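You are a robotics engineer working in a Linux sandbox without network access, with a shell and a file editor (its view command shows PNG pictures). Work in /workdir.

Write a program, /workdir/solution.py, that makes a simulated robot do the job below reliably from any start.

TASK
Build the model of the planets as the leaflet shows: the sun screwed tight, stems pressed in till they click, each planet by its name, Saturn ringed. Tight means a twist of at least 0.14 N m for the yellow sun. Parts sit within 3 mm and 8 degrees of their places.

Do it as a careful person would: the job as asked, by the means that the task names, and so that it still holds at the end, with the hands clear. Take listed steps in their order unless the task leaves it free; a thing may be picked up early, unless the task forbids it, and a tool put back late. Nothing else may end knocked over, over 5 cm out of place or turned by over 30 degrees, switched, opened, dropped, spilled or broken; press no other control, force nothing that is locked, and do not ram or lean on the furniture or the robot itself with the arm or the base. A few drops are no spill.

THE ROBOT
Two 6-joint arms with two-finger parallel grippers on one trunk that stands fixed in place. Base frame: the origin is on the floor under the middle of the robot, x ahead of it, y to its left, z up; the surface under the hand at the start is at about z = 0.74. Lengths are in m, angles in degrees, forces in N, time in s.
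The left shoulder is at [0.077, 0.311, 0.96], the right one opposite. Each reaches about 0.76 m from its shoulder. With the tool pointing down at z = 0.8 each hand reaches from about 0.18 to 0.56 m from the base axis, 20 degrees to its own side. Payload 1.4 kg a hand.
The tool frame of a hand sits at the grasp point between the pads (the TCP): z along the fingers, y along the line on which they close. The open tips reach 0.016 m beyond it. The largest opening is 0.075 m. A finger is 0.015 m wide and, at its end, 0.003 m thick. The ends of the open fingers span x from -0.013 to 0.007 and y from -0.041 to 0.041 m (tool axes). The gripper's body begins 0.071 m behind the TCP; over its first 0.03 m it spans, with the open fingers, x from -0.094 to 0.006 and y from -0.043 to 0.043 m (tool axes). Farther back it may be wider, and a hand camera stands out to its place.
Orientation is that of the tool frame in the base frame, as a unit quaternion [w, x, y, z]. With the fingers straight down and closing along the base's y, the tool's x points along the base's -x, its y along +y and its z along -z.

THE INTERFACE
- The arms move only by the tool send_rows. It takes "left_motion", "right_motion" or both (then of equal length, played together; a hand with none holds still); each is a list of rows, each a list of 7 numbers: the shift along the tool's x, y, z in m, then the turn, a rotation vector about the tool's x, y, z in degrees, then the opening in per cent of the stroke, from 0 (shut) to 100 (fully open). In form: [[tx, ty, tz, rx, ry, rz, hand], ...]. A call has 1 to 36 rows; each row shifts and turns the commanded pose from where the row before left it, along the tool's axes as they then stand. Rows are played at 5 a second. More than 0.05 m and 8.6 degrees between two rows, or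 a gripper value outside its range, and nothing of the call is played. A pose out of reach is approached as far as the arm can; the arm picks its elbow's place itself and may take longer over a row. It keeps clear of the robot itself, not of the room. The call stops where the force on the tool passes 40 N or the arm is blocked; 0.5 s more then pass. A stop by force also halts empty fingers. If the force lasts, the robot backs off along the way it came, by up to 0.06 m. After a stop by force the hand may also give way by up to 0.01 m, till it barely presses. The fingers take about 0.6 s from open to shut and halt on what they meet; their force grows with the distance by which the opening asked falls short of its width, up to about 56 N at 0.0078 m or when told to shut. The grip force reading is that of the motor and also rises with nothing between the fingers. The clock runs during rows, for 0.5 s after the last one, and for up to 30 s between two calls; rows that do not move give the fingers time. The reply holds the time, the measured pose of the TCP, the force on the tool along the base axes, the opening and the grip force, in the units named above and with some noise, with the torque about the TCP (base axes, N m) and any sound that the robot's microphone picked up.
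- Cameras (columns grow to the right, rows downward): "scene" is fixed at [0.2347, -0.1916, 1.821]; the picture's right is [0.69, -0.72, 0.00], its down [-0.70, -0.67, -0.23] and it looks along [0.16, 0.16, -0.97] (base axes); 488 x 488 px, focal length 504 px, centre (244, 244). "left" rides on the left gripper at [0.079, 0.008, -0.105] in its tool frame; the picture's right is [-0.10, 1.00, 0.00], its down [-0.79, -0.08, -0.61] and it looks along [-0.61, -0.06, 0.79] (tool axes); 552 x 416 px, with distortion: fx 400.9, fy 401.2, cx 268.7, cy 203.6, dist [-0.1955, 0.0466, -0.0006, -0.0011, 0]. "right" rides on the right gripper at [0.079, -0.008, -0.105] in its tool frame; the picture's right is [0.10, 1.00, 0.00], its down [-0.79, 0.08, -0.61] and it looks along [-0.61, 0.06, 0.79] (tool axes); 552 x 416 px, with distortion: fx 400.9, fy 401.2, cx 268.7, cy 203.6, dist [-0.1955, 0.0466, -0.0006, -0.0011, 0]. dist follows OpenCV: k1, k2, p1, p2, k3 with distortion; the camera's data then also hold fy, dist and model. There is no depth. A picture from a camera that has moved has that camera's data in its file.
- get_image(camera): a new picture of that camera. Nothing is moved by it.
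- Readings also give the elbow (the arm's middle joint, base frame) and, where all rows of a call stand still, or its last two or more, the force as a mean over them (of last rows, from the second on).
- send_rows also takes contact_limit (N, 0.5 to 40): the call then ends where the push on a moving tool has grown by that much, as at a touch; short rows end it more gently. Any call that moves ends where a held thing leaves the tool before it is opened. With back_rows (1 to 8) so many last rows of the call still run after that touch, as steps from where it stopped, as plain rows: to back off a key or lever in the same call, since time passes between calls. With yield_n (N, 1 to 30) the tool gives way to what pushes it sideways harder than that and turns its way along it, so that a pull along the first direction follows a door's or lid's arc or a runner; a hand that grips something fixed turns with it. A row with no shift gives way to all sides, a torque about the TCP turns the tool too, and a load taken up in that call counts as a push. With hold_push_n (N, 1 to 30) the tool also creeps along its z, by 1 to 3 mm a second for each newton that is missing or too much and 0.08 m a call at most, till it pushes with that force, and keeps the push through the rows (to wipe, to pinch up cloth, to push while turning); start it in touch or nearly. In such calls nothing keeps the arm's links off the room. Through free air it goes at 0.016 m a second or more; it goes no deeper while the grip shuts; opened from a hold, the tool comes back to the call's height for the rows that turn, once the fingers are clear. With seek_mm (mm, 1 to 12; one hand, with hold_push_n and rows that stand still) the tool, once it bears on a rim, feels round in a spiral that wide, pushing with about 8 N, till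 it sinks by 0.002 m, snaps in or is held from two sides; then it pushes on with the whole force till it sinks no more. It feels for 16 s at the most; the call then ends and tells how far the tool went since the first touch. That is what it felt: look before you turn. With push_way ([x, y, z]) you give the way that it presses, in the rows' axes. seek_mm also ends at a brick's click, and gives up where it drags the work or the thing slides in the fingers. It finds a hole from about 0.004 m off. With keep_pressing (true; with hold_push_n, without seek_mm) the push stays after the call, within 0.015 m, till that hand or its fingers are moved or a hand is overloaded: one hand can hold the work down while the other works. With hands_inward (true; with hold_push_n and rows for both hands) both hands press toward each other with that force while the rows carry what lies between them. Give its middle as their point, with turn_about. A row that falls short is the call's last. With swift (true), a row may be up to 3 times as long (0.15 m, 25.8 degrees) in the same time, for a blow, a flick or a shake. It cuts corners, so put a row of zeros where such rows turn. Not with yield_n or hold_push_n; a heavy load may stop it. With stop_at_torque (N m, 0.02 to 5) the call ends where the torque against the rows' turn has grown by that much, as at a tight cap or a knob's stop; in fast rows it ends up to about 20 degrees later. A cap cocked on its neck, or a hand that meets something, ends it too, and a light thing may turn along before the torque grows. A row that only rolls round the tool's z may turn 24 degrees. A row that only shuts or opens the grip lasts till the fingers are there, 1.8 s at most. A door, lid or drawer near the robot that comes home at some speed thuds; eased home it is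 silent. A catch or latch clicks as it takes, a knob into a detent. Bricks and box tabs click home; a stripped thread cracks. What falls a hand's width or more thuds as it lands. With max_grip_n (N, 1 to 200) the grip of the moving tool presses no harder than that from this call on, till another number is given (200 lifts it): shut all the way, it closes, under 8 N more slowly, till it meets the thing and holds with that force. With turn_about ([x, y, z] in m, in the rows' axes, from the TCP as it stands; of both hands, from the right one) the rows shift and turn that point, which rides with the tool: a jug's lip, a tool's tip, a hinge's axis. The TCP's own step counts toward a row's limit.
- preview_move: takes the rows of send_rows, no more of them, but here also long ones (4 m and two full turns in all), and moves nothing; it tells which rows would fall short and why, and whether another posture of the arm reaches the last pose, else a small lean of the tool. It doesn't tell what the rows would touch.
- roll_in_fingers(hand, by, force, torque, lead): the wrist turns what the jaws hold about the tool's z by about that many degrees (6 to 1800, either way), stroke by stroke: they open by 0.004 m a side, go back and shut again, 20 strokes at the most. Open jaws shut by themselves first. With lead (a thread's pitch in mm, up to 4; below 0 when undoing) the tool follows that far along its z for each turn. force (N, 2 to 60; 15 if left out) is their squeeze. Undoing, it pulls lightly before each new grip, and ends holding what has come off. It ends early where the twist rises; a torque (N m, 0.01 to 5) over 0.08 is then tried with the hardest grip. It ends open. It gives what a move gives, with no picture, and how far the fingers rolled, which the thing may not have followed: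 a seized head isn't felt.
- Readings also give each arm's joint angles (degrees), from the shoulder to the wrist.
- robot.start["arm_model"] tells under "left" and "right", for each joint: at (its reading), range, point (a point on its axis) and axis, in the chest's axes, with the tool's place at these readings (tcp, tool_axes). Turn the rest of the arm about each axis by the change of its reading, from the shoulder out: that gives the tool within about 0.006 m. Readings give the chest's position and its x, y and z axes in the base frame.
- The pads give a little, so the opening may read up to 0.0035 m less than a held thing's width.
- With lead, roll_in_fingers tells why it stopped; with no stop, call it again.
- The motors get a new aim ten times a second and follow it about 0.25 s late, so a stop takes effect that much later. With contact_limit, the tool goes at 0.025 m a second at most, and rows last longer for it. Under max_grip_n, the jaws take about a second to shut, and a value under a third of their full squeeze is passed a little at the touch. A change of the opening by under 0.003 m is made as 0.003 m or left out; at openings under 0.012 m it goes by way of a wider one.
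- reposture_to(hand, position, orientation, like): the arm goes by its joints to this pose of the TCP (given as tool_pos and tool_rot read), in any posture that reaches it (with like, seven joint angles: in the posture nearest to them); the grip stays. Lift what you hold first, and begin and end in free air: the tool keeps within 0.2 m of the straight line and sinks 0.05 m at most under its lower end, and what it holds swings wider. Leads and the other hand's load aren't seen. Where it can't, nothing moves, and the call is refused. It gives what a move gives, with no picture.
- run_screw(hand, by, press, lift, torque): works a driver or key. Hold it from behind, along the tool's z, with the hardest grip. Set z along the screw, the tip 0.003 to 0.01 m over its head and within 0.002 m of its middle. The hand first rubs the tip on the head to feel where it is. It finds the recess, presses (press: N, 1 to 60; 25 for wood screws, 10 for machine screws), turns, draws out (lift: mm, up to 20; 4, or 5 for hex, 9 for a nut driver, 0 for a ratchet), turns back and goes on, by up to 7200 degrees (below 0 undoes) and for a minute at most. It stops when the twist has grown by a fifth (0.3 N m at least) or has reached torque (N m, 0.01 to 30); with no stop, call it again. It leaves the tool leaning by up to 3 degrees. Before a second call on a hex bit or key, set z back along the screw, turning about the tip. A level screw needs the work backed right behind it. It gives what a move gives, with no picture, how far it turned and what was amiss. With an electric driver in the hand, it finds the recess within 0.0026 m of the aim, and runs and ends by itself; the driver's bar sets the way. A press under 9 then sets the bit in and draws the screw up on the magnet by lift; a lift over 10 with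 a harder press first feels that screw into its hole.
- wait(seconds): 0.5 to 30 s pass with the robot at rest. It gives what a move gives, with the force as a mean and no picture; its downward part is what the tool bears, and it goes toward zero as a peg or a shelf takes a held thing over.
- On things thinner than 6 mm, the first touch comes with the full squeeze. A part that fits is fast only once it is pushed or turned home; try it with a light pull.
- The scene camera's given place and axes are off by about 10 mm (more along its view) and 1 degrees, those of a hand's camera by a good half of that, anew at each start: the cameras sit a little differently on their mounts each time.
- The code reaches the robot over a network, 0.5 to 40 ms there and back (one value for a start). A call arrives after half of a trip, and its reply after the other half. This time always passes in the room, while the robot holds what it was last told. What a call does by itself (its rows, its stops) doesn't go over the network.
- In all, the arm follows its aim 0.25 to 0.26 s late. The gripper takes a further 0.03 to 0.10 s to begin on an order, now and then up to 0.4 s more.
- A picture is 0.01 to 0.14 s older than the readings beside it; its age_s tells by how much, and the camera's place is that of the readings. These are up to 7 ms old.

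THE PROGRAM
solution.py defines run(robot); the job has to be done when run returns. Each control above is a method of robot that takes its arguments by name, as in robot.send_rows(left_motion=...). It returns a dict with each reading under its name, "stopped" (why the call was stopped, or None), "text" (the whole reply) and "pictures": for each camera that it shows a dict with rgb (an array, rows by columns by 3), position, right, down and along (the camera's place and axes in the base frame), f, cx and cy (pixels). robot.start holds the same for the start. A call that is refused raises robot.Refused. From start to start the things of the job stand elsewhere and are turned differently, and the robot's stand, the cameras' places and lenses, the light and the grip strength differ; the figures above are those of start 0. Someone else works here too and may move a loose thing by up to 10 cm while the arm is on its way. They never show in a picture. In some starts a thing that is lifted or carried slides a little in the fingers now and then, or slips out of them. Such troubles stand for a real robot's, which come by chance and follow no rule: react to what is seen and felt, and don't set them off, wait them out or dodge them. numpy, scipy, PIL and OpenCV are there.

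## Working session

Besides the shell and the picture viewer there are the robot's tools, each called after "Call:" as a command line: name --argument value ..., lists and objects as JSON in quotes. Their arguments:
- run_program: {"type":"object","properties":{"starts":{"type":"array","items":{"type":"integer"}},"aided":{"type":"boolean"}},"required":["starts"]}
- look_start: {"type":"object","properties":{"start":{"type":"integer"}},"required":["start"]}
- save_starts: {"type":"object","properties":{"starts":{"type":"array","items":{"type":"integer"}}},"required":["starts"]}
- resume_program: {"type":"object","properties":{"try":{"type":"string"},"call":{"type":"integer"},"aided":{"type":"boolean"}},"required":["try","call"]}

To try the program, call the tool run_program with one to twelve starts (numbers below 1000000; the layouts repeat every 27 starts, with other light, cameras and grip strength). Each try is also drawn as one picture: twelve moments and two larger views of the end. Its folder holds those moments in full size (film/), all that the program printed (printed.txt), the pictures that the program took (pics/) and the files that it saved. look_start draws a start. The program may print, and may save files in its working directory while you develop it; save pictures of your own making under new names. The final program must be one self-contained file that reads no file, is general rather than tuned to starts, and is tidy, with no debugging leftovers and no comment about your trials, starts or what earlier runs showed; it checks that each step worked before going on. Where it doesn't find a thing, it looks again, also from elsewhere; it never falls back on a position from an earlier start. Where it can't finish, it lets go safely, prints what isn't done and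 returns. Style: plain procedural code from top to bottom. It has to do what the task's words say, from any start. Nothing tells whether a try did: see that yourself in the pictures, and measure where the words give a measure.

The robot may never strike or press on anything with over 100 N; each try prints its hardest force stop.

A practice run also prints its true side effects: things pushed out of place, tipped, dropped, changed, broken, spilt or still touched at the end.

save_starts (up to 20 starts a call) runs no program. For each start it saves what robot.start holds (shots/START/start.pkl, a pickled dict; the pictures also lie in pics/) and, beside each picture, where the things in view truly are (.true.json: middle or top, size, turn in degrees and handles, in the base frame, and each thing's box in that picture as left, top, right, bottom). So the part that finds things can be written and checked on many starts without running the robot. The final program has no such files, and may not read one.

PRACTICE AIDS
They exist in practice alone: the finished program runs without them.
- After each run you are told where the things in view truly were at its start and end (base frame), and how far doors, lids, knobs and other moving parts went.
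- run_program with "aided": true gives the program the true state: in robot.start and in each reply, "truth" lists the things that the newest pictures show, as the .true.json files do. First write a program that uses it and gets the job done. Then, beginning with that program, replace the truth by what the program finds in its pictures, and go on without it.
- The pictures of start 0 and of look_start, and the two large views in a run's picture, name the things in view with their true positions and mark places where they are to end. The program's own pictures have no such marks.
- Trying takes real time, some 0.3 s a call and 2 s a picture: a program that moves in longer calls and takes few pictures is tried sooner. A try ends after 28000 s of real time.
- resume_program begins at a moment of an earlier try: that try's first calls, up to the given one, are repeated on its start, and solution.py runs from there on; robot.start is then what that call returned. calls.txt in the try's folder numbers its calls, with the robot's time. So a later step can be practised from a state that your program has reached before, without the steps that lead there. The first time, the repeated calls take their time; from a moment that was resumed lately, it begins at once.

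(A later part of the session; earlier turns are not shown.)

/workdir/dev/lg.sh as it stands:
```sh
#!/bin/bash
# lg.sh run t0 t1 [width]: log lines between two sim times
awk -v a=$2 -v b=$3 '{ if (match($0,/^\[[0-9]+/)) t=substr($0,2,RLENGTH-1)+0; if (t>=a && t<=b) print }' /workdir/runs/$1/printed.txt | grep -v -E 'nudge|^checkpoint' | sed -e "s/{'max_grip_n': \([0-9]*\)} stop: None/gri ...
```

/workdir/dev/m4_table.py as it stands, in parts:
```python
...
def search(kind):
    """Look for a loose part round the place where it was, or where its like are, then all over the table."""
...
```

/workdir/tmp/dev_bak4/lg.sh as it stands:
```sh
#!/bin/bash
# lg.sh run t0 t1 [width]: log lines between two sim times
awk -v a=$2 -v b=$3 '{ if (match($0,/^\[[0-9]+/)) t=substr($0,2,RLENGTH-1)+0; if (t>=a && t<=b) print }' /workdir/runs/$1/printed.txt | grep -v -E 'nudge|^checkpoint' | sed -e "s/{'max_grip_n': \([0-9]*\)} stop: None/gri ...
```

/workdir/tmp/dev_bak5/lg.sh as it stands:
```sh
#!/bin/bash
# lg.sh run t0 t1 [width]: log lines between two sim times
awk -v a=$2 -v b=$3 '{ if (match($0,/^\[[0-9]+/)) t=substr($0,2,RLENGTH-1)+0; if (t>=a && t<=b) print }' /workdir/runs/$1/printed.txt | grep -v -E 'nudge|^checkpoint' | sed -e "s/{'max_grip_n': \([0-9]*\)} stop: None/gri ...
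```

```bash
cd /workdir/dev; ./lg.sh 042_start95 190 212 200; ./lg.sh 042_start95 259 269; ./lg.sh 042_start95 385 401 190; ./lg.sh 042_start95 552 600 190 | grep -v racks; for r in 86 89 95 101 107; do echo == $r; python3 - <<EOF
import re,numpy as np
cur=[]
def flush():
    if cur: a=np.array(cur); print(len(a),'est-true',np.median(a[:,:3],0).round(1),'truetilt',np.median(a[:,3]),'estlean',np.median(a[:,4]),'intool',a[0,5:],a[-1,5:])
    cur.clear()
for l in open('/workdir/runs/042_start$r/printed.txt'):
    if 'TOOK' in l: flush()
    m=re.search(r'held.*lean(\S+) intool\[([^\]]*)\]',l)
    if m: h=[float(m.group(1))]+[float(x) for x in m.group(2).split()]
    m=re.search(r"sunk.*est \[([^\]]*)\] true \('short[^\[]*\[([^\]]*)\], (\d+)",l)
    if m: cur.append(list(np.array(m.group(1).split(),float)-1e3*np.array(m.group(2).split(','),float))+[int(m.group(3))]+h)
flush()
EOF
done
```

```text
[190 c105] DRAG [-17.2 -41.6] got [-22.1 -43.1] turn plan 9.5 got 6.4 awk 25.3
[193 c106] travel r [315.3 99.2 831. ] head47 tilt10 room32
[193 c107] v44 post/placed ok q0.75 s1.00 at[318.2 105.8 761.8] d[-0.  0.3 0.3] lean0.3 intool[ 8.6 4.7 71.8]
[194 c109] v45 post/placed ok q0.74 s1.00 at[318.4 106.3 761.5] d[-0.3 0.3 0.6] lean0.5 intool[ 1.8 0.8 44.7]
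[198 c113] r grip200 F [-1.5, -2.7, -0.4] gap 0.0139 tool [314.9 103.2 791. ] tilt9.9 cmd-read [0.5 1.7 2.7]
[205 c118] r grip200 F [0.4, -1.3, 0.5] gap 0.0399 tool [229.7 141.2 789.9] tilt11.2 cmd-read [-1.4 0.7 0.5]
[211 c123] DRAG [-83.1 34.4] got [-83.  40.6] turn plan -5.8 got -17.9 awk 9.2
[211 c123] DONE bring_board_near 44 s, wall 234
[259 c139] travel l [400.6 375.4 786.2] head118 tilt0 room23
[259 c140] v50 short/loose ok q0.60 s1.00 at[416.7 378.1 747.3] d[2.5 1.5 4.2] lean87.9 intool[ 3.7 16.3 39.3]
[259 c140] v51 short/loose ok q0.59 s1.00 at[416.5 379.4 746.8] d[1.2 0.4 0.4] lean88.0 intool[-4.5 16.5 39.9]
[259 c140] v52 short/loose ok q0.66 s1.00 at[417.6 377.6 747.1] d[ 0.9 -1.9 -0.3] lean89.5 intool[-13.6 -12.6 39.7]
[259 c140] v53 short/loose ok q0.64 s1.00 at[417.1 378. 746.4] d[-0.3 0.5 0.6] lean89.7 intool[ -4.8 -16.9 40.3]
[259 c140] v54 short/loose ok q0.78 s1.00 at[416.9 379.6 746.6] d[-1.5 -0.6 -0.1] lean89.3 intool[ 3.4 -17.2 39.6]
[259 c140] v50 short/loose ok q0.56 s1.00 at[387.4 382.1 754.4] d[ 5.2 2. -0.6] lean91.8 intool[ 6.5 -13.1 32.1]
[259 c140] v51 short/loose ok q0.51 s1.00 at[387.7 384.6 753.5] d[2.1 1.5 0.9] lean94.6 intool[13.2 -6.7 33.1]
[259 c140] v52 short/loose ok q0.48 s1.00 at[384.9 377.6 753.6] d[ 7.4 -1.4 -0.1] lean93.3 intool[ 4.1 14.9 33.1]
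[259 c140] v53 short/loose ok q0.43 s1.00 at[389. 380.5 750.3] d[-3.1 -4.  3.3] lean92.1 intool[-6.1 11.3 36.4]
[259 c140] v54 short/loose ok q0.49 s1.00 at[389.2 381.3 747.9] d[-0.6 -0.6 2.4] lean91.4 intool[-10.8  6.7 38.4]
[259 c140] grips [401.9 380.5 746. ] 177 89 [('[-34.  3.  10.8]', -3, 0, 0.0055), ('[23.  3. 10.8]', -3, 0, 0.0055), ('[ 0.  0. 10.8]', -93, 0, 0.048), ('[-3. -0. 10.8]',
[268 c142] travel l [367.8 379.3 805.3] head-3 tilt0 room49
[268 c143] v55 short/loose FAIL q0.00 s0.64 at[416.9 379.6 745.8] d[0. 0. 0.] lean89.3 intool[-48.6  4.3 60.1]
[268 c143] FAILED the short part is not where it was come_to<take<take<lay_out<take_lying
Setback: the short part is not where it was
[388 c216] travel l [339.1 330.3 809.5] head95 tilt-35 room43
[388 c217] v71 short/loose ok q0.82 s1.00 at[340.8 306.8 746.5] d[1. 0.3 0.1] lean90.3 intool[-22.8 -2.3 70.8]
[391 c221] v72 short/loose ok q0.72 s1.00 at[340.9 307.1 748. ] d[ 0.6 -0.1 -1.4] lean90.6 intool[-4. -1. 44.2]
[395 c226] l grip200 F [-0.6, -0.9, 0.5] gap 0.0172 tool [340. 330.6 768.7] tilt-34.8 cmd-read [-2.8 -0.8 -5.1]
[400 c231] l grip200 F [-0.4, 0.2, 1.6] gap 0.0 tool [342.1 329.8 772.2] tilt-35.7 cmd-read [-4.9 0.1 -7.5]
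[400 c232] FAILED the short part was missed take<take<take_lying<stand_up<up
Setback: the short part was missed
[557 c307] travel l [340.8 331.4 809.3] head95 tilt-35 room45
[557 c308] v104 short/loose ok q0.83 s1.00 at[343. 308.6 747.1] d[ 0.6 -0.2 -0.5] lean90.7 intool[-14.7 -0.9 64.3]
[559 c311] v105 short/loose ok q0.83 s1.00 at[343.5 307.8 747.6] d[ 1. -0.4 0.1] lean90.9 intool[ 1.1 -1.4 39.5]
[563 c316] l grip200 F [0.6, 1.6, 0.0] gap 0.0168 tool [340.3 330.4 760.4] tilt-35.1 cmd-read [ 5.7 -0.7 1.8]
[568 c321] l grip200 F [-0.9, -0.4, 1.1] gap 0.0106 tool [344.3 331.1 760.9] tilt-35.0 cmd-read [ 5. -0.4 1.9]
[570 c323] TOOK short left tilt-35 room52
[577 c325] travel l [417.1 425.2 826.1] head61 tilt54 room39
[577 c326] v106 short/held q0.71/0.72 s0.57 d[ 0.5 -0.2 -0.3] lean2.4 intool[11.9 -0.2 24. ] gap0.0109
[579 c328] v107 short/held q0.71/0.68 s0.57 d[ 0.3 0. -0.5] lean1.0 intool[12.2 -0.2 23.6] gap0.0109
[581 c330] v108 short/held q0.61/0.68 s0.57 d[ 0.  0. -0.1] lean1.2 intool[12.2 -0.2 23.5] gap0.0109
[583 c334] v109 short/held q0.65/0.63 s0.59 d[-0.  0. -0.1] lean1.1 intool[12.2 -0.1 23.4] gap0.0109
[585 c338] v110 short/held q0.53/0.62 s0.57 d[ 0.1 0. -0.1] lean0.9 intool[12.3 -0.1 23.3] gap0.0109
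[588 c342] v111 short/held q0.57/0.68 s0.57 d[ 0.1 0.1 -0.1] lean0.8 intool[12.4 -0. 23.2] gap0.0109
[589 c343] push4/0 off [ 0.7 -0.3 0.7] lean1.1 F [0.5, -0.2, 3.7] T [0.03, 0.07, -0.01]
[589 c344] v112 short/held q0.57/0.63 s0.59 d[ 0.1 0. -0.1] lean1.3 intool[12.5 -0. 23.1] gap0.0109
[589 c344] sunk? False [ 0.5 -0.4 0.6] est [423.4 440.4 784.1] true ('short silver stem', [0.439, 0.435, 0.781], 0)
[597 c345] push5/3 off [ 2.1 -1.5 0.5] lean1.6 F [1.3, 0.1, 4.9] T [0.05, -0.05, -0.03]
[597 c346] v113 short/held q0.68/0.71 s0.59 d[ 0.3 -0.1 -0.2] lean2.1 intool[12.9 -0.1 22.9] gap0.0109
[597 c346] sunk? False [ 1.9 -1.9 0.4] est [424.9 439.3 783.8] true ('short silver stem', [0.441, 0.434, 0.781], 0)
[600 c348] v114 short/held q0.59/0.55 s0.57 d[-0.1 0. -0.1] lean2.0 intool[12.8 -0. 22.9] gap0.0109
== 86
48 est-true [-13.6   6.2   3. ] truetilt 3.0 estlean 0.7 intool [12.3 -0.3 22.1] [12.3 -0.1 20.4]
28 est-true [-13.1   6.2   3.2] truetilt 1.0 estlean 1.15 intool [10.2 -0.3 21.8] [10.5 -0.2 20.8]
28 est-true [-13.8   5.9   3.4] truetilt 4.0 estlean 1.2999999999999998 intool [12.9 -0.2 21.6] [12.7 -0.1 21.2]
== 89
26 est-true [-10.3  -2.1   3.1] truetilt 2.0 estlean 0.7 intool [12.9 -0.2 22.8] [13.2 -0.2 22.2]
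15 est-true [-11.8  -1.9   3.7] truetilt 1.0 estlean 6.0 intool [10.6 -0.2 21.6] [10.4 -0.3 21.6]
== 95
44 est-true [-16.1   4.8   3. ] truetilt 1.5 estlean 2.1 intool [12.5 -0.  23.1] [12.1 -0.2 22.8]
48 est-true [-15.9   4.7   3.3] truetilt 1.5 estlean 1.7 intool [12.7 -0.2 23.2] [12.2 -0.2 22.9]
46 est-true [-15.4   4.8   3.2] truetilt 1.0 estlean 1.9500000000000002 intool [11.5 -0.2 22.8] [11.3 -0.2 23. ]
50 est-true [-15.7   4.7   3.4] truetilt 1.0 estlean 1.1 intool [12.4 -0.2 23.1] [12.2 -0.2 22.2]
34 est-true [-15.6   4.2   3.1] truetilt 4.0 estlean 4.2 intool [12.5 -0.2 22.1] [13.3 -0.  20.9]
46 est-true [-15.5   4.9   3.4] truetilt 0.0 estlean 0.95 intool [12.  -0.3 23.5] [12.1 -0.3 22.5]
== 101
41 est-true [-6.4  3.2  4.2] truetilt 1.0 estlean 1.8 intool [13.1 -0.3 22.7] [12.5 -0.2 23.4]
== 107
1 est-true [-2.6  0.7  3.5] truetilt 6.0 estlean 2.5 intool [12.5 -0.1 21.9] [12.5 -0.1 21.9]
```

```bash
cd /workdir/dev; ls -la; wc -l m*.py x*.py; cat build.sh
```

```text
total 324
drwxr-xr-x 3 agent agent  4096 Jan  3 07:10 .
drwxr-xr-x 9 agent agent  4096 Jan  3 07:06 ..
drwxr-xr-x 2 agent agent  4096 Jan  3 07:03 __pycache__
-rw-r--r-- 1 agent agent  5827 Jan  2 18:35 ba0.py
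-rw-r--r-- 1 agent agent  2259 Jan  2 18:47 ba1.py
-rwxr-xr-x 1 agent agent   287 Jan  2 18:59 build.sh
-rw-r--r-- 1 agent agent  2208 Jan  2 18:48 cal.py
-rw-r--r-- 1 agent agent  1868 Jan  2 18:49 cal2.py
-rw-r--r-- 1 agent agent  1004 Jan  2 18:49 cal3.py
-rw-r--r-- 1 agent agent   722 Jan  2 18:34 cam.py
-rw-r--r-- 1 agent agent   634 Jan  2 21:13 crop.py
-rw-r--r-- 1 agent agent  3926 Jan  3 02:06 harness.py
-rw-r--r-- 1 agent agent   966 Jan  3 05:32 hv.py
-rw-r--r-- 1 agent agent   575 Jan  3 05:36 ins.py
-rw-r--r-- 1 agent agent  1742 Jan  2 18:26 kin.py
-rw-r--r-- 1 agent agent   973 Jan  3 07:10 lay.py
-rwxr-xr-x 1 agent agent   381 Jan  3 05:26 lg.sh
-rw-r--r-- 1 agent agent 14749 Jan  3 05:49 m1_base.py
-rw-r--r-- 1 agent agent 19152 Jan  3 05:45 m2_board.py
-rw-r--r-- 1 agent agent 16111 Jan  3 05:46 m3_parts.py
-rw-r--r-- 1 agent agent 11763 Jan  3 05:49 m4_table.py
-rw-r--r-- 1 agent agent 16086 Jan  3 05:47 m5_grip.py
-rw-r--r-- 1 agent agent  5932 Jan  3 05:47 m6_drag.py
-rw-r--r-- 1 agent agent  7678 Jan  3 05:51 m6_lying.py
-rw-r--r-- 1 agent agent  6572 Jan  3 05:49 m7_build.py
-rw-r--r-- 1 agent agent  5474 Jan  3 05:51 m8_begin.py
-rw-r--r-- 1 agent agent   575 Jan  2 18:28 mont.py
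-rw-r--r-- 1 agent agent  2624 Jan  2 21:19 off.py
-rw-r--r-- 1 agent agent   940 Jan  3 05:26 ov.py
-rw-r--r-- 1 agent agent  5072 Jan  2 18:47 trk.py
-rw-r--r-- 1 agent agent   275 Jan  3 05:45 v.py
-rw-r--r-- 1 agent agent   727 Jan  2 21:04 vm.py
-rw-r--r-- 1 agent agent  2388 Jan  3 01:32 world.py
-rw-r--r-- 1 agent agent   354 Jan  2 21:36 x1.py
-rw-r--r-- 1 agent agent   178 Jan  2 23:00 x10.py
-rw-r--r-- 1 agent agent   696 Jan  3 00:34 x11.py
-rw-r--r-- 1 agent agent   352 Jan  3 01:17 x12.py
-rw-r--r-- 1 agent agent   586 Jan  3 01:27 x13.py
-rw-r--r-- 1 agent agent   296 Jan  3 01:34 x14.py
-rw-r--r-- 1 agent agent   705 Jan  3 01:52 x15.py
-rw-r--r-- 1 agent agent   845 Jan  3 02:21 x16.py
-rw-r--r-- 1 agent agent  1019 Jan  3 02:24 x17.py
-rw-r--r-- 1 agent agent    80 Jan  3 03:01 x18.py
-rw-r--r-- 1 agent agent  1297 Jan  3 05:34 x19.py
-rw-r--r-- 1 agent agent  1428 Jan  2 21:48 x2.py
-rw-r--r-- 1 agent agent  1028 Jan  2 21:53 x3.py
-rw-r--r-- 1 agent agent   673 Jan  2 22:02 x4.py
-rw-r--r-- 1 agent agent   442 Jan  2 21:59 x5.py
-rw-r--r-- 1 agent agent  1764 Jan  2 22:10 x6.py
-rw-r--r-- 1 agent agent  1133 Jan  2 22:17 x7.py
-rw-r--r-- 1 agent agent  1719 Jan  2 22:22 x8.py
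-rw-r--r-- 1 agent agent  1027 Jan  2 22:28 x9.py
-rw-r--r-- 1 agent agent   745 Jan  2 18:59 x_survey.py
-rw-r--r-- 1 agent agent  1648 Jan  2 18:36 xbase.py
-rw-r--r-- 1 agent agent  1721 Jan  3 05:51 xfull.py
-rw-r--r-- 1 agent agent   965 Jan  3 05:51 xlib.py
-rw-r--r-- 1 agent agent   605 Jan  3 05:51 xlie.py
-rw-r--r-- 1 agent agent   918 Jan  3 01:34 xlog.py
   394 m1_base.py
   397 m2_board.py
   305 m3_parts.py
   246 m4_table.py
   368 m5_grip.py
   115 m6_drag.py
   148 m6_lying.py
   169 m7_build.py
   150 m8_begin.py
    12 mont.py
     7 x1.py
     4 x10.py
    15 x11.py
     9 x12.py
    12 x13.py
     6 x14.py
    12 x15.py
    13 x16.py
    15 x17.py
     1 x18.py
    24 x19.py
    25 x2.py
    19 x3.py
    15 x4.py
     8 x5.py
    25 x6.py
    16 x7.py
    32 x8.py
    18 x9.py
    12 x_survey.py
    33 xbase.py
    43 xfull.py
    10 xlib.py
     9 xlie.py
    18 xlog.py
  2705 total
#!/bin/bash
# build.sh [experiment.py]: dev build with harness, or the final one without arguments
cd /workdir/dev
if [ -n "$1" ]; then cat m[1-9]*.py harness.py "$1" > ../solution.py; else cat m[1-9]*.py > ../solution.py; fi
python3 -m py_compile ../solution.py && wc -l ../solution.py
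```

```bash
cd /workdir/dev; cat m1_base.py
```

```text
"""Build the model of the planets as its leaflet shows.

The hands first calibrate themselves on the printed board, and draw the board into
reach by its post. Then follow the leaflet's steps: the sun, the long stems, the short
stems, the planets of the long stems, Saturn's ring, the planets of the short stems.
Every part is measured in the hand cameras before it is taken, in the fingers, and in
its place. Lengths are in metres, poses are 4 x 4 matrices in the base frame.
"""
from contextlib import suppress
from itertools import chain, product
from types import SimpleNamespace

import cv2
import numpy as np
from scipy import ndimage

# ------------------------------------------------------------------ the robot

HANDS = ('left', 'right')
SIDE = {'left': 1, 'right': -1}
STROKE = 0.075
UPPER_ARM, FOREARM, WRIST, ELBOW_BEND = 0.264, 0.2522, 0.0738, 13.76
WRIST_IN_TOOL = np.array([-0.044, 0.0, -0.166])
JOINT_LOW = np.array([-148.0, -88, 18, -88, 2, -118])
JOINT_HIGH = np.array([173.0, 118, 175, 88, 178, 118])
STIFFNESS = np.array([80.0, 80, 80, 10, 10, 10])
UP = np.array([0.0, 0.0, 1.0])
TABLE = 0.740
TRAVEL_HEIGHT = 0.925

# Spread of an arm's errors: joint zeros, place and lean of its base, link lengths,
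# turn and shift of its camera.
ERROR_SPREAD = np.repeat([0.04, 0.008, 0.01, 0.003, 0.008, 0.006], [6, 3, 3, 3, 3, 3])

# -------------------------------------------------------------------- the kit

BOARD_TOP = 0.762
BOARD_HALF = np.array([0.17, 0.08])
POST = np.array([-0.132, 0.0, 0.0])
POST_SHOULDER = 0.030
SUN_LOOSE, SUN_TIGHT = 0.0624, 0.0556
HOLES = {
    'Mercury': (-0.078, -0.040), 'Venus': (-0.055, 0.045),
    'Earth': (-0.026, -0.040), 'Mars': (0.0, 0.045),
    'Jupiter': (0.040, -0.040), 'Saturn': (0.070, 0.045),
    'Uranus': (0.115, -0.040), 'Neptune': (0.142, 0.045),
}
HOLE_RIM = 0.00575
ROWS = {'long': ('Venus', 'Mars', 'Saturn', 'Neptune'), 'short': ('Mercury', 'Earth', 'Jupiter', 'Uranus')}
STEM_BODY = {'long': 0.060, 'short': 0.030}

# Radius, depth of the flat bottom under the middle, and tint of each ball. A tint is
# log(red / green) and log(blue / green), less those of the table, and their tolerances.
BALLS = {
    'sun': (0.027, 0.025, (0.0, -1.1, 0.25, 0.7)),
    'Mercury': (0.0095, 0.0075, (-0.17, 0.23, 0.11, 0.11)),
    'Venus': (0.0125, 0.0105, (-0.15, 0.05, 0.12, 0.15)),
    'Earth': (0.013, 0.011, (-0.85, 0.62, 0.4, 0.25)),
    'Mars': (0.0105, 0.0085, (0.7, -0.02, 0.35, 0.25)),
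    'Jupiter': (0.022, 0.021, (0.18, -0.25, 0.2, 0.2)),
    'Saturn': (0.018, 0.017, (-0.03, -0.17, 0.11, 0.14)),
    'Uranus': (0.0155, 0.0145, (-0.9, 0.22, 0.45, 0.15)),
    'Neptune': (0.015, 0.014, (0.13, 1.07, 0.25, 0.45)),
}
TINTS = {'wood': (0, 0, 0.08, 0.1), 'tray': (-0.2, 0.29, 0.1, 0.13), 'ring': (-0.14, 0.1, 0.12, 0.16),
         'long': (0.03, -0.43, 0.18, 0.3), 'short': (-0.16, 0.22, 0.12, 0.16)}

# The tray of the stems, in its own frame.
TRAY_FLOOR, TRAY_RIM, RACK_TOP = 0.745, 0.751, 0.757
TRAY_HALF = np.array([0.135, 0.085])
RACKS = {'long': 0.03, 'short': -0.04}
RACK_HOLES = (-0.105, -0.06, -0.015, 0.03)
RING_SEAT, SUN_SEAT = np.array([0.092, 0.04]), np.array([0.095, -0.047])

S = SimpleNamespace()


class Failed(Exception):
    """A step could not be done."""


# ------------------------------------------------------------------- geometry

def rot(vector):
    return cv2.Rodrigues(np.asarray(vector, float))[0]


def rotvec(matrix):
    axis = np.array([matrix[2, 1] - matrix[1, 2], matrix[0, 2] - matrix[2, 0],
                     matrix[1, 0] - matrix[0, 1]]) / 2
    return axis / max(norm(axis), 1e-12) * np.arctan2(norm(axis), (np.trace(matrix[:3, :3]) - 1) / 2)


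def norm(vector):
    return np.linalg.norm(vector, axis=-1)


def unit(vector):
    return vector / np.maximum(norm(vector), 1e-12)[..., None]


def wrap(degrees):
    return (degrees + 180) % 360 - 180


def bearing(vector):
    return np.degrees(np.arctan2(vector[1], vector[0]))


def level(degrees):
    """The horizontal direction with this bearing."""
    angle = np.radians(degrees)
    return np.stack([np.cos(angle), np.sin(angle), 0 * angle], -1)


def pose(matrix, point):
    result = np.eye(4)
    result[:3, :3], result[:3, 3] = matrix, point
    return result


def inverse(frame):
    return pose(frame[:3, :3].T, -frame[:3, :3].T @ frame[:3, 3])


def place(frame, points):
    return np.asarray(points) @ frame[:3, :3].T + frame[:3, 3]


def shifted(frame, shift):
    return pose(frame[:3, :3], frame[:3, 3] + shift)


def turned(frame, vector, pivot):
    matrix = rot(vector)
    return pose(matrix, pivot - matrix @ pivot) @ frame


def flat_pose(x, y, yaw, height=BOARD_TOP):
    """The frame of something that lies flat at this place."""
    return pose(rot(np.radians(yaw) * UP), [x, y, height])


def axis_pose(point, axis):
    """A frame at `point` with its z along `axis`."""
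    normal = np.cross(UP, axis)
    return pose(rot(unit(normal + [1e-12, 0, 0]) * np.arctan2(norm(normal), axis[2])), point)


def lean_of(frame):
    return np.degrees(np.arccos(np.clip(frame[2, 2], -1, 1)))


def tool_pose(point, heading, tilt, held=(0, 0, 0)):
    """The tool with its point `held` at `point`, its camera looking along `heading`
    and its fingers leaning that way by `tilt`."""
    matrix = rot(np.radians(heading) * UP) @ rot([0, np.pi - np.radians(tilt), 0])
    return pose(matrix, point - matrix @ np.asarray(held))


def heading_of(tool):
    return wrap(bearing(tool[:3, 1]) - 90)


def tilt_of(tool):
    return np.degrees(np.arctan2(-tool[2, 0], -tool[2, 2]))


def solve(residuals, start, spread, scale=np.inf, steps=3):
    """Robust least squares for unknowns that lie within `spread` of zero.
    Returns them, their residuals and their covariance."""
    x = np.array(start, float)
    for _ in range(steps):
        now = residuals(x)
        slope = np.array([(residuals(x + 1e-6 * e) - now) * 1e6 for e in np.eye(len(x))]).T
        weight = 1 / (1 + (now / scale) ** 2)
        normal = slope.T @ (slope * weight[:, None]) + np.diag(1 / spread ** 2)
        x -= np.linalg.solve(normal, slope.T @ (weight * now) + x / spread ** 2)
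    return x, residuals(x), np.linalg.inv(normal)


# ----------------------------------------------------------------- kinematics

def shoulder(hand):
    return np.array([0.06, 0.3 * SIDE[hand], 0.96])


def radial(hand, point):
    return bearing(point - shoulder(hand))


def posture(hand, tool):
    """Joint angles, joint axes and points on these axes; the elbow is straight
    where the pose is out of reach."""
    base, x_axis, z_axis = shoulder(hand), tool[:3, 0], tool[:3, 2]
    wrist = place(tool, WRIST_IN_TOOL)
    yaw = radial(hand, wrist)
    out, across = level(yaw), level(yaw + 90)
    pitch = np.arctan2(z_axis @ out, z_axis[2]) % (2 * np.pi)
    neck = wrist - WRIST * (np.sin(pitch) * out + np.cos(pitch) * UP)
    top = base + 0.02 * out
    span = neck - top
    cosine = (span @ span - UPPER_ARM ** 2 - FOREARM ** 2) / (2 * UPPER_ARM * FOREARM)
    bend = np.arccos(np.clip(cosine, -1, 1))
    lift = np.arctan2(span @ out, span[2]) - np.arctan2(
        FOREARM * np.sin(bend), UPPER_ARM + FOREARM * np.cos(bend))
    elbow = top + UPPER_ARM * (np.sin(lift) * out + np.cos(lift) * UP)
    pivot = np.cos(pitch) * out - np.sin(pitch) * UP
    swing = np.arcsin(np.clip(z_axis @ across, -1, 1))
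    roll = np.arctan2(-pivot @ tool[:3, 1], pivot @ x_axis)
    angles = np.degrees([0, lift, bend, pitch - lift - bend, SIDE[hand] * swing, -SIDE[hand] * roll])
    angles += [-SIDE[hand] * yaw, 0, ELBOW_BEND - 100 * max(cosine - 1, 0), -ELBOW_BEND, 90, 0]
    return angles, (UP, across, across, across, pivot, z_axis), (base, top, elbow, neck, wrist, wrist)


def true_pose(hand, read, errors=None):
    """Where the tool truly is when the motors read this pose."""
    errors = S.errors[hand] if errors is None else errors
    _, axes, points = posture(hand, read)
    links = np.array([unit(points[2] - points[1]), unit(points[3] - points[2]), axes[1]])
    tool = shifted(read, errors[12:15] @ links)
    for joint in range(5, -1, -1):
        tool = turned(tool, errors[joint] * axes[joint], points[joint])
    return shifted(turned(tool, errors[9:12], points[0]), errors[6:9])


def read_pose(hand, tool):
    """What the motors must read for the tool to be truly at this pose."""
    read = tool
    for _ in range(4):
        read = read @ inverse(true_pose(hand, read)) @ tool
    return read


def joint_room(hand, read):
    """Degrees that are left to the nearest joint limit."""
    angles = posture(hand, read)[0]
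    return min((angles - JOINT_LOW).min(), (JOINT_HIGH - angles).min())


def reachable(hand, tool, room=2.0):
    return joint_room(hand, tool) > -25 and joint_room(hand, read_pose(hand, tool)) > room


def bent(hand, read, angles):
    """This pose after the joints have turned on by these angles."""
    _, axes, points = posture(hand, read)
    for joint in range(5, -1, -1):
        read = turned(read, angles[joint] * axes[joint], points[joint])
    return read


def pushing(hand, read, force, point):
    """The command under which the soft joints, held at this pose, exert this force at this point."""
    _, axes, points = posture(hand, read)
    return bent(hand, read, (np.cross(point - np.array(points), force) * axes).sum(1) / STIFFNESS)


def camera_mount(hand, errors):
    return S.mount[hand] @ pose(rot(errors[15:18]), errors[18:21])


# --------------------------------------------------------------------- motion

def reading(hand):
    w, *axis = S.reply[hand + '_tool_rot']
    vector = unit(np.array(axis)) * 2 * np.arctan2(norm(np.array(axis)), w)
    return pose(rot(vector), S.reply[hand + '_tool_pos'])


def tool_now(hand):
    return true_pose(hand, reading(hand))


def gap_now(hand):
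    return S.reply[hand + '_finger_gap']


def send(hand, rows, **options):
    """Play rows of shifts and turns at the present opening; True if all were played."""
    opening = 100 * S.opening[hand] / STROKE
    rows = [[float(value) for value in row] + [opening] for row in rows]
    for first in range(0, len(rows), 36):
        S.reply = S.robot.send_rows(**{hand + '_motion': rows[first:first + 36]}, **options)
        S.heard += S.reply['text'].lower()
        if S.reply['stopped']:
            S.command[hand] = reading(hand)
            return False
    return True


def follow(hand, reads, step=0.03, rest=0, **options):
    """Lead the command through these poses of the motors, in steps of at most `step`."""
    rows, last = [], S.command[hand]
    for goal in reads:
        shift, turn = goal[:3, 3] - last[:3, 3], rotvec(last[:3, :3].T @ goal[:3, :3])
        count = 1 + int(max(norm(shift) / step, np.degrees(norm(turn)) / 7))
        for index in range(count):
            axes = last[:3, :3] @ rot(turn * index / count)
            rows.append(np.r_[axes.T @ shift, np.degrees(turn)] / count)
        last = goal
    S.command[hand] = last
    return send(hand, rows + [np.zeros(6)] * rest, **options)


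def follow_on(hand, reads, rest=0):
    """Follow these poses from the first on, with the lead that the command has over it."""
    turn, shift = S.command[hand][:3, :3] @ reads[0][:3, :3].T, (S.command[hand] - reads[0])[:3, 3]
    return follow(hand, [pose(turn @ read[:3, :3], read[:3, 3] + shift) for read in reads[1:]], rest=rest)


def nudge(hand, shift, step=0.01, **options):
    return follow(hand, [shifted(S.command[hand], np.asarray(shift))], step, **options)


def move(hand, tool, step=0.02, **options):
    """Go straight from where the tool is to this pose."""
    goal, now = read_pose(hand, tool), reading(hand)
    if norm(now[:3, 3] - S.command[hand][:3, 3]) > 0.004:
        S.command[hand] = now
    return follow(hand, [goal], step, **options)


def settle(hand, tool, within=0.0005, tries=5):
    """Correct for sag and friction till the tool is at this pose, or as low as it can get."""
    goal = read_pose(hand, tool)
    for _ in range(tries):
        now, command = reading(hand), S.command[hand]
        shift, turn = goal[:3, 3] - now[:3, 3], rotvec(goal[:3, :3] @ now[:3, :3].T)
        if norm(shift) < within and np.degrees(norm(turn)) < 1.0:
            return
        if shift[2] < 0 and command[2, 3] < now[2, 3] - 0.005:
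            goal[2, 3], shift[2] = now[2, 3], now[2, 3] - command[2, 3]
        if not follow(hand, [shifted(turned(command, turn, command[:3, 3]), shift)], 0.01):
            return


def swing_path(hand, start, goal):
    """Poses between two, on an arc round the shoulder, so that they stay in reach."""
    def polar(tool):
        yaw = radial(hand, tool[:3, 3])
        return np.array([yaw, norm((tool[:3, 3] - shoulder(hand))[:2]), tool[2, 3],
                         wrap(heading_of(tool) - yaw), tilt_of(tool)])
    first, last = polar(start), polar(goal)
    count = 1 + int(np.max(np.abs(last - first) / [3.2, 0.028, 0.028, 4.5, 5]))
    path = []
    for yaw, radius, height, roll, tilt in np.linspace(first, last, count + 1)[1:-1]:
        point = shoulder(hand) + radius * level(yaw)
        path.append(tool_pose(np.r_[point[:2], height], yaw + roll, tilt))
    return path + [goal]


def raised(hand, tool, height):
    """This pose at the given height or over it, drawn in as far as the reach asks."""
    tool = shifted(tool, max(height - tool[2, 3], 0) * UP)
    inward = -level(radial(hand, tool[:3, 3]))
    for back in np.arange(0, 0.15, 0.005):
        if reachable(hand, shifted(tool, back * inward), 4):
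            return shifted(tool, back * inward)
    return tool


def travel(hand, tool, height=TRAVEL_HEIGHT):
    """Go up, over everything, and down to this pose."""
    for _ in range(3):
        if norm(reading(hand)[:3, 3] - S.command[hand][:3, 3]) > 0.004:
            S.command[hand] = reading(hand)
        start = raised(hand, tool_now(hand), height)
        path = [start] + [raised(hand, stop, 0) for stop in swing_path(hand, start, raised(hand, tool, height))]
        if not follow(hand, [read_pose(hand, stop) for stop in path + [tool]], 0.04, rest=1):
            break
        if norm(tool_now(hand)[:3, 3] - tool[:3, 3]) < 0.025:
            return settle(hand, tool, 0.005, 2)
    raise Failed(f'the {hand} arm did not get through: {S.reply["stopped"] or "out of reach"}')


def grip(hand, opening, force=200):
    S.opening[hand] = float(np.clip(opening, 0, STROKE))
    send(hand, [np.zeros(6)] * 2, max_grip_n=force)


def park(hand):
    rest = np.array([0.27, 0.46 * SIDE[hand], 0.95])
    if norm(tool_now(hand)[:3, 3] - rest) > 0.03:
        travel(hand, tool_pose(rest, 15 * SIDE[hand], 5))


def use(hand):
    """Make room for this hand."""
    park('right' if hand == 'left' else 'left')
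    S.hand = hand
```

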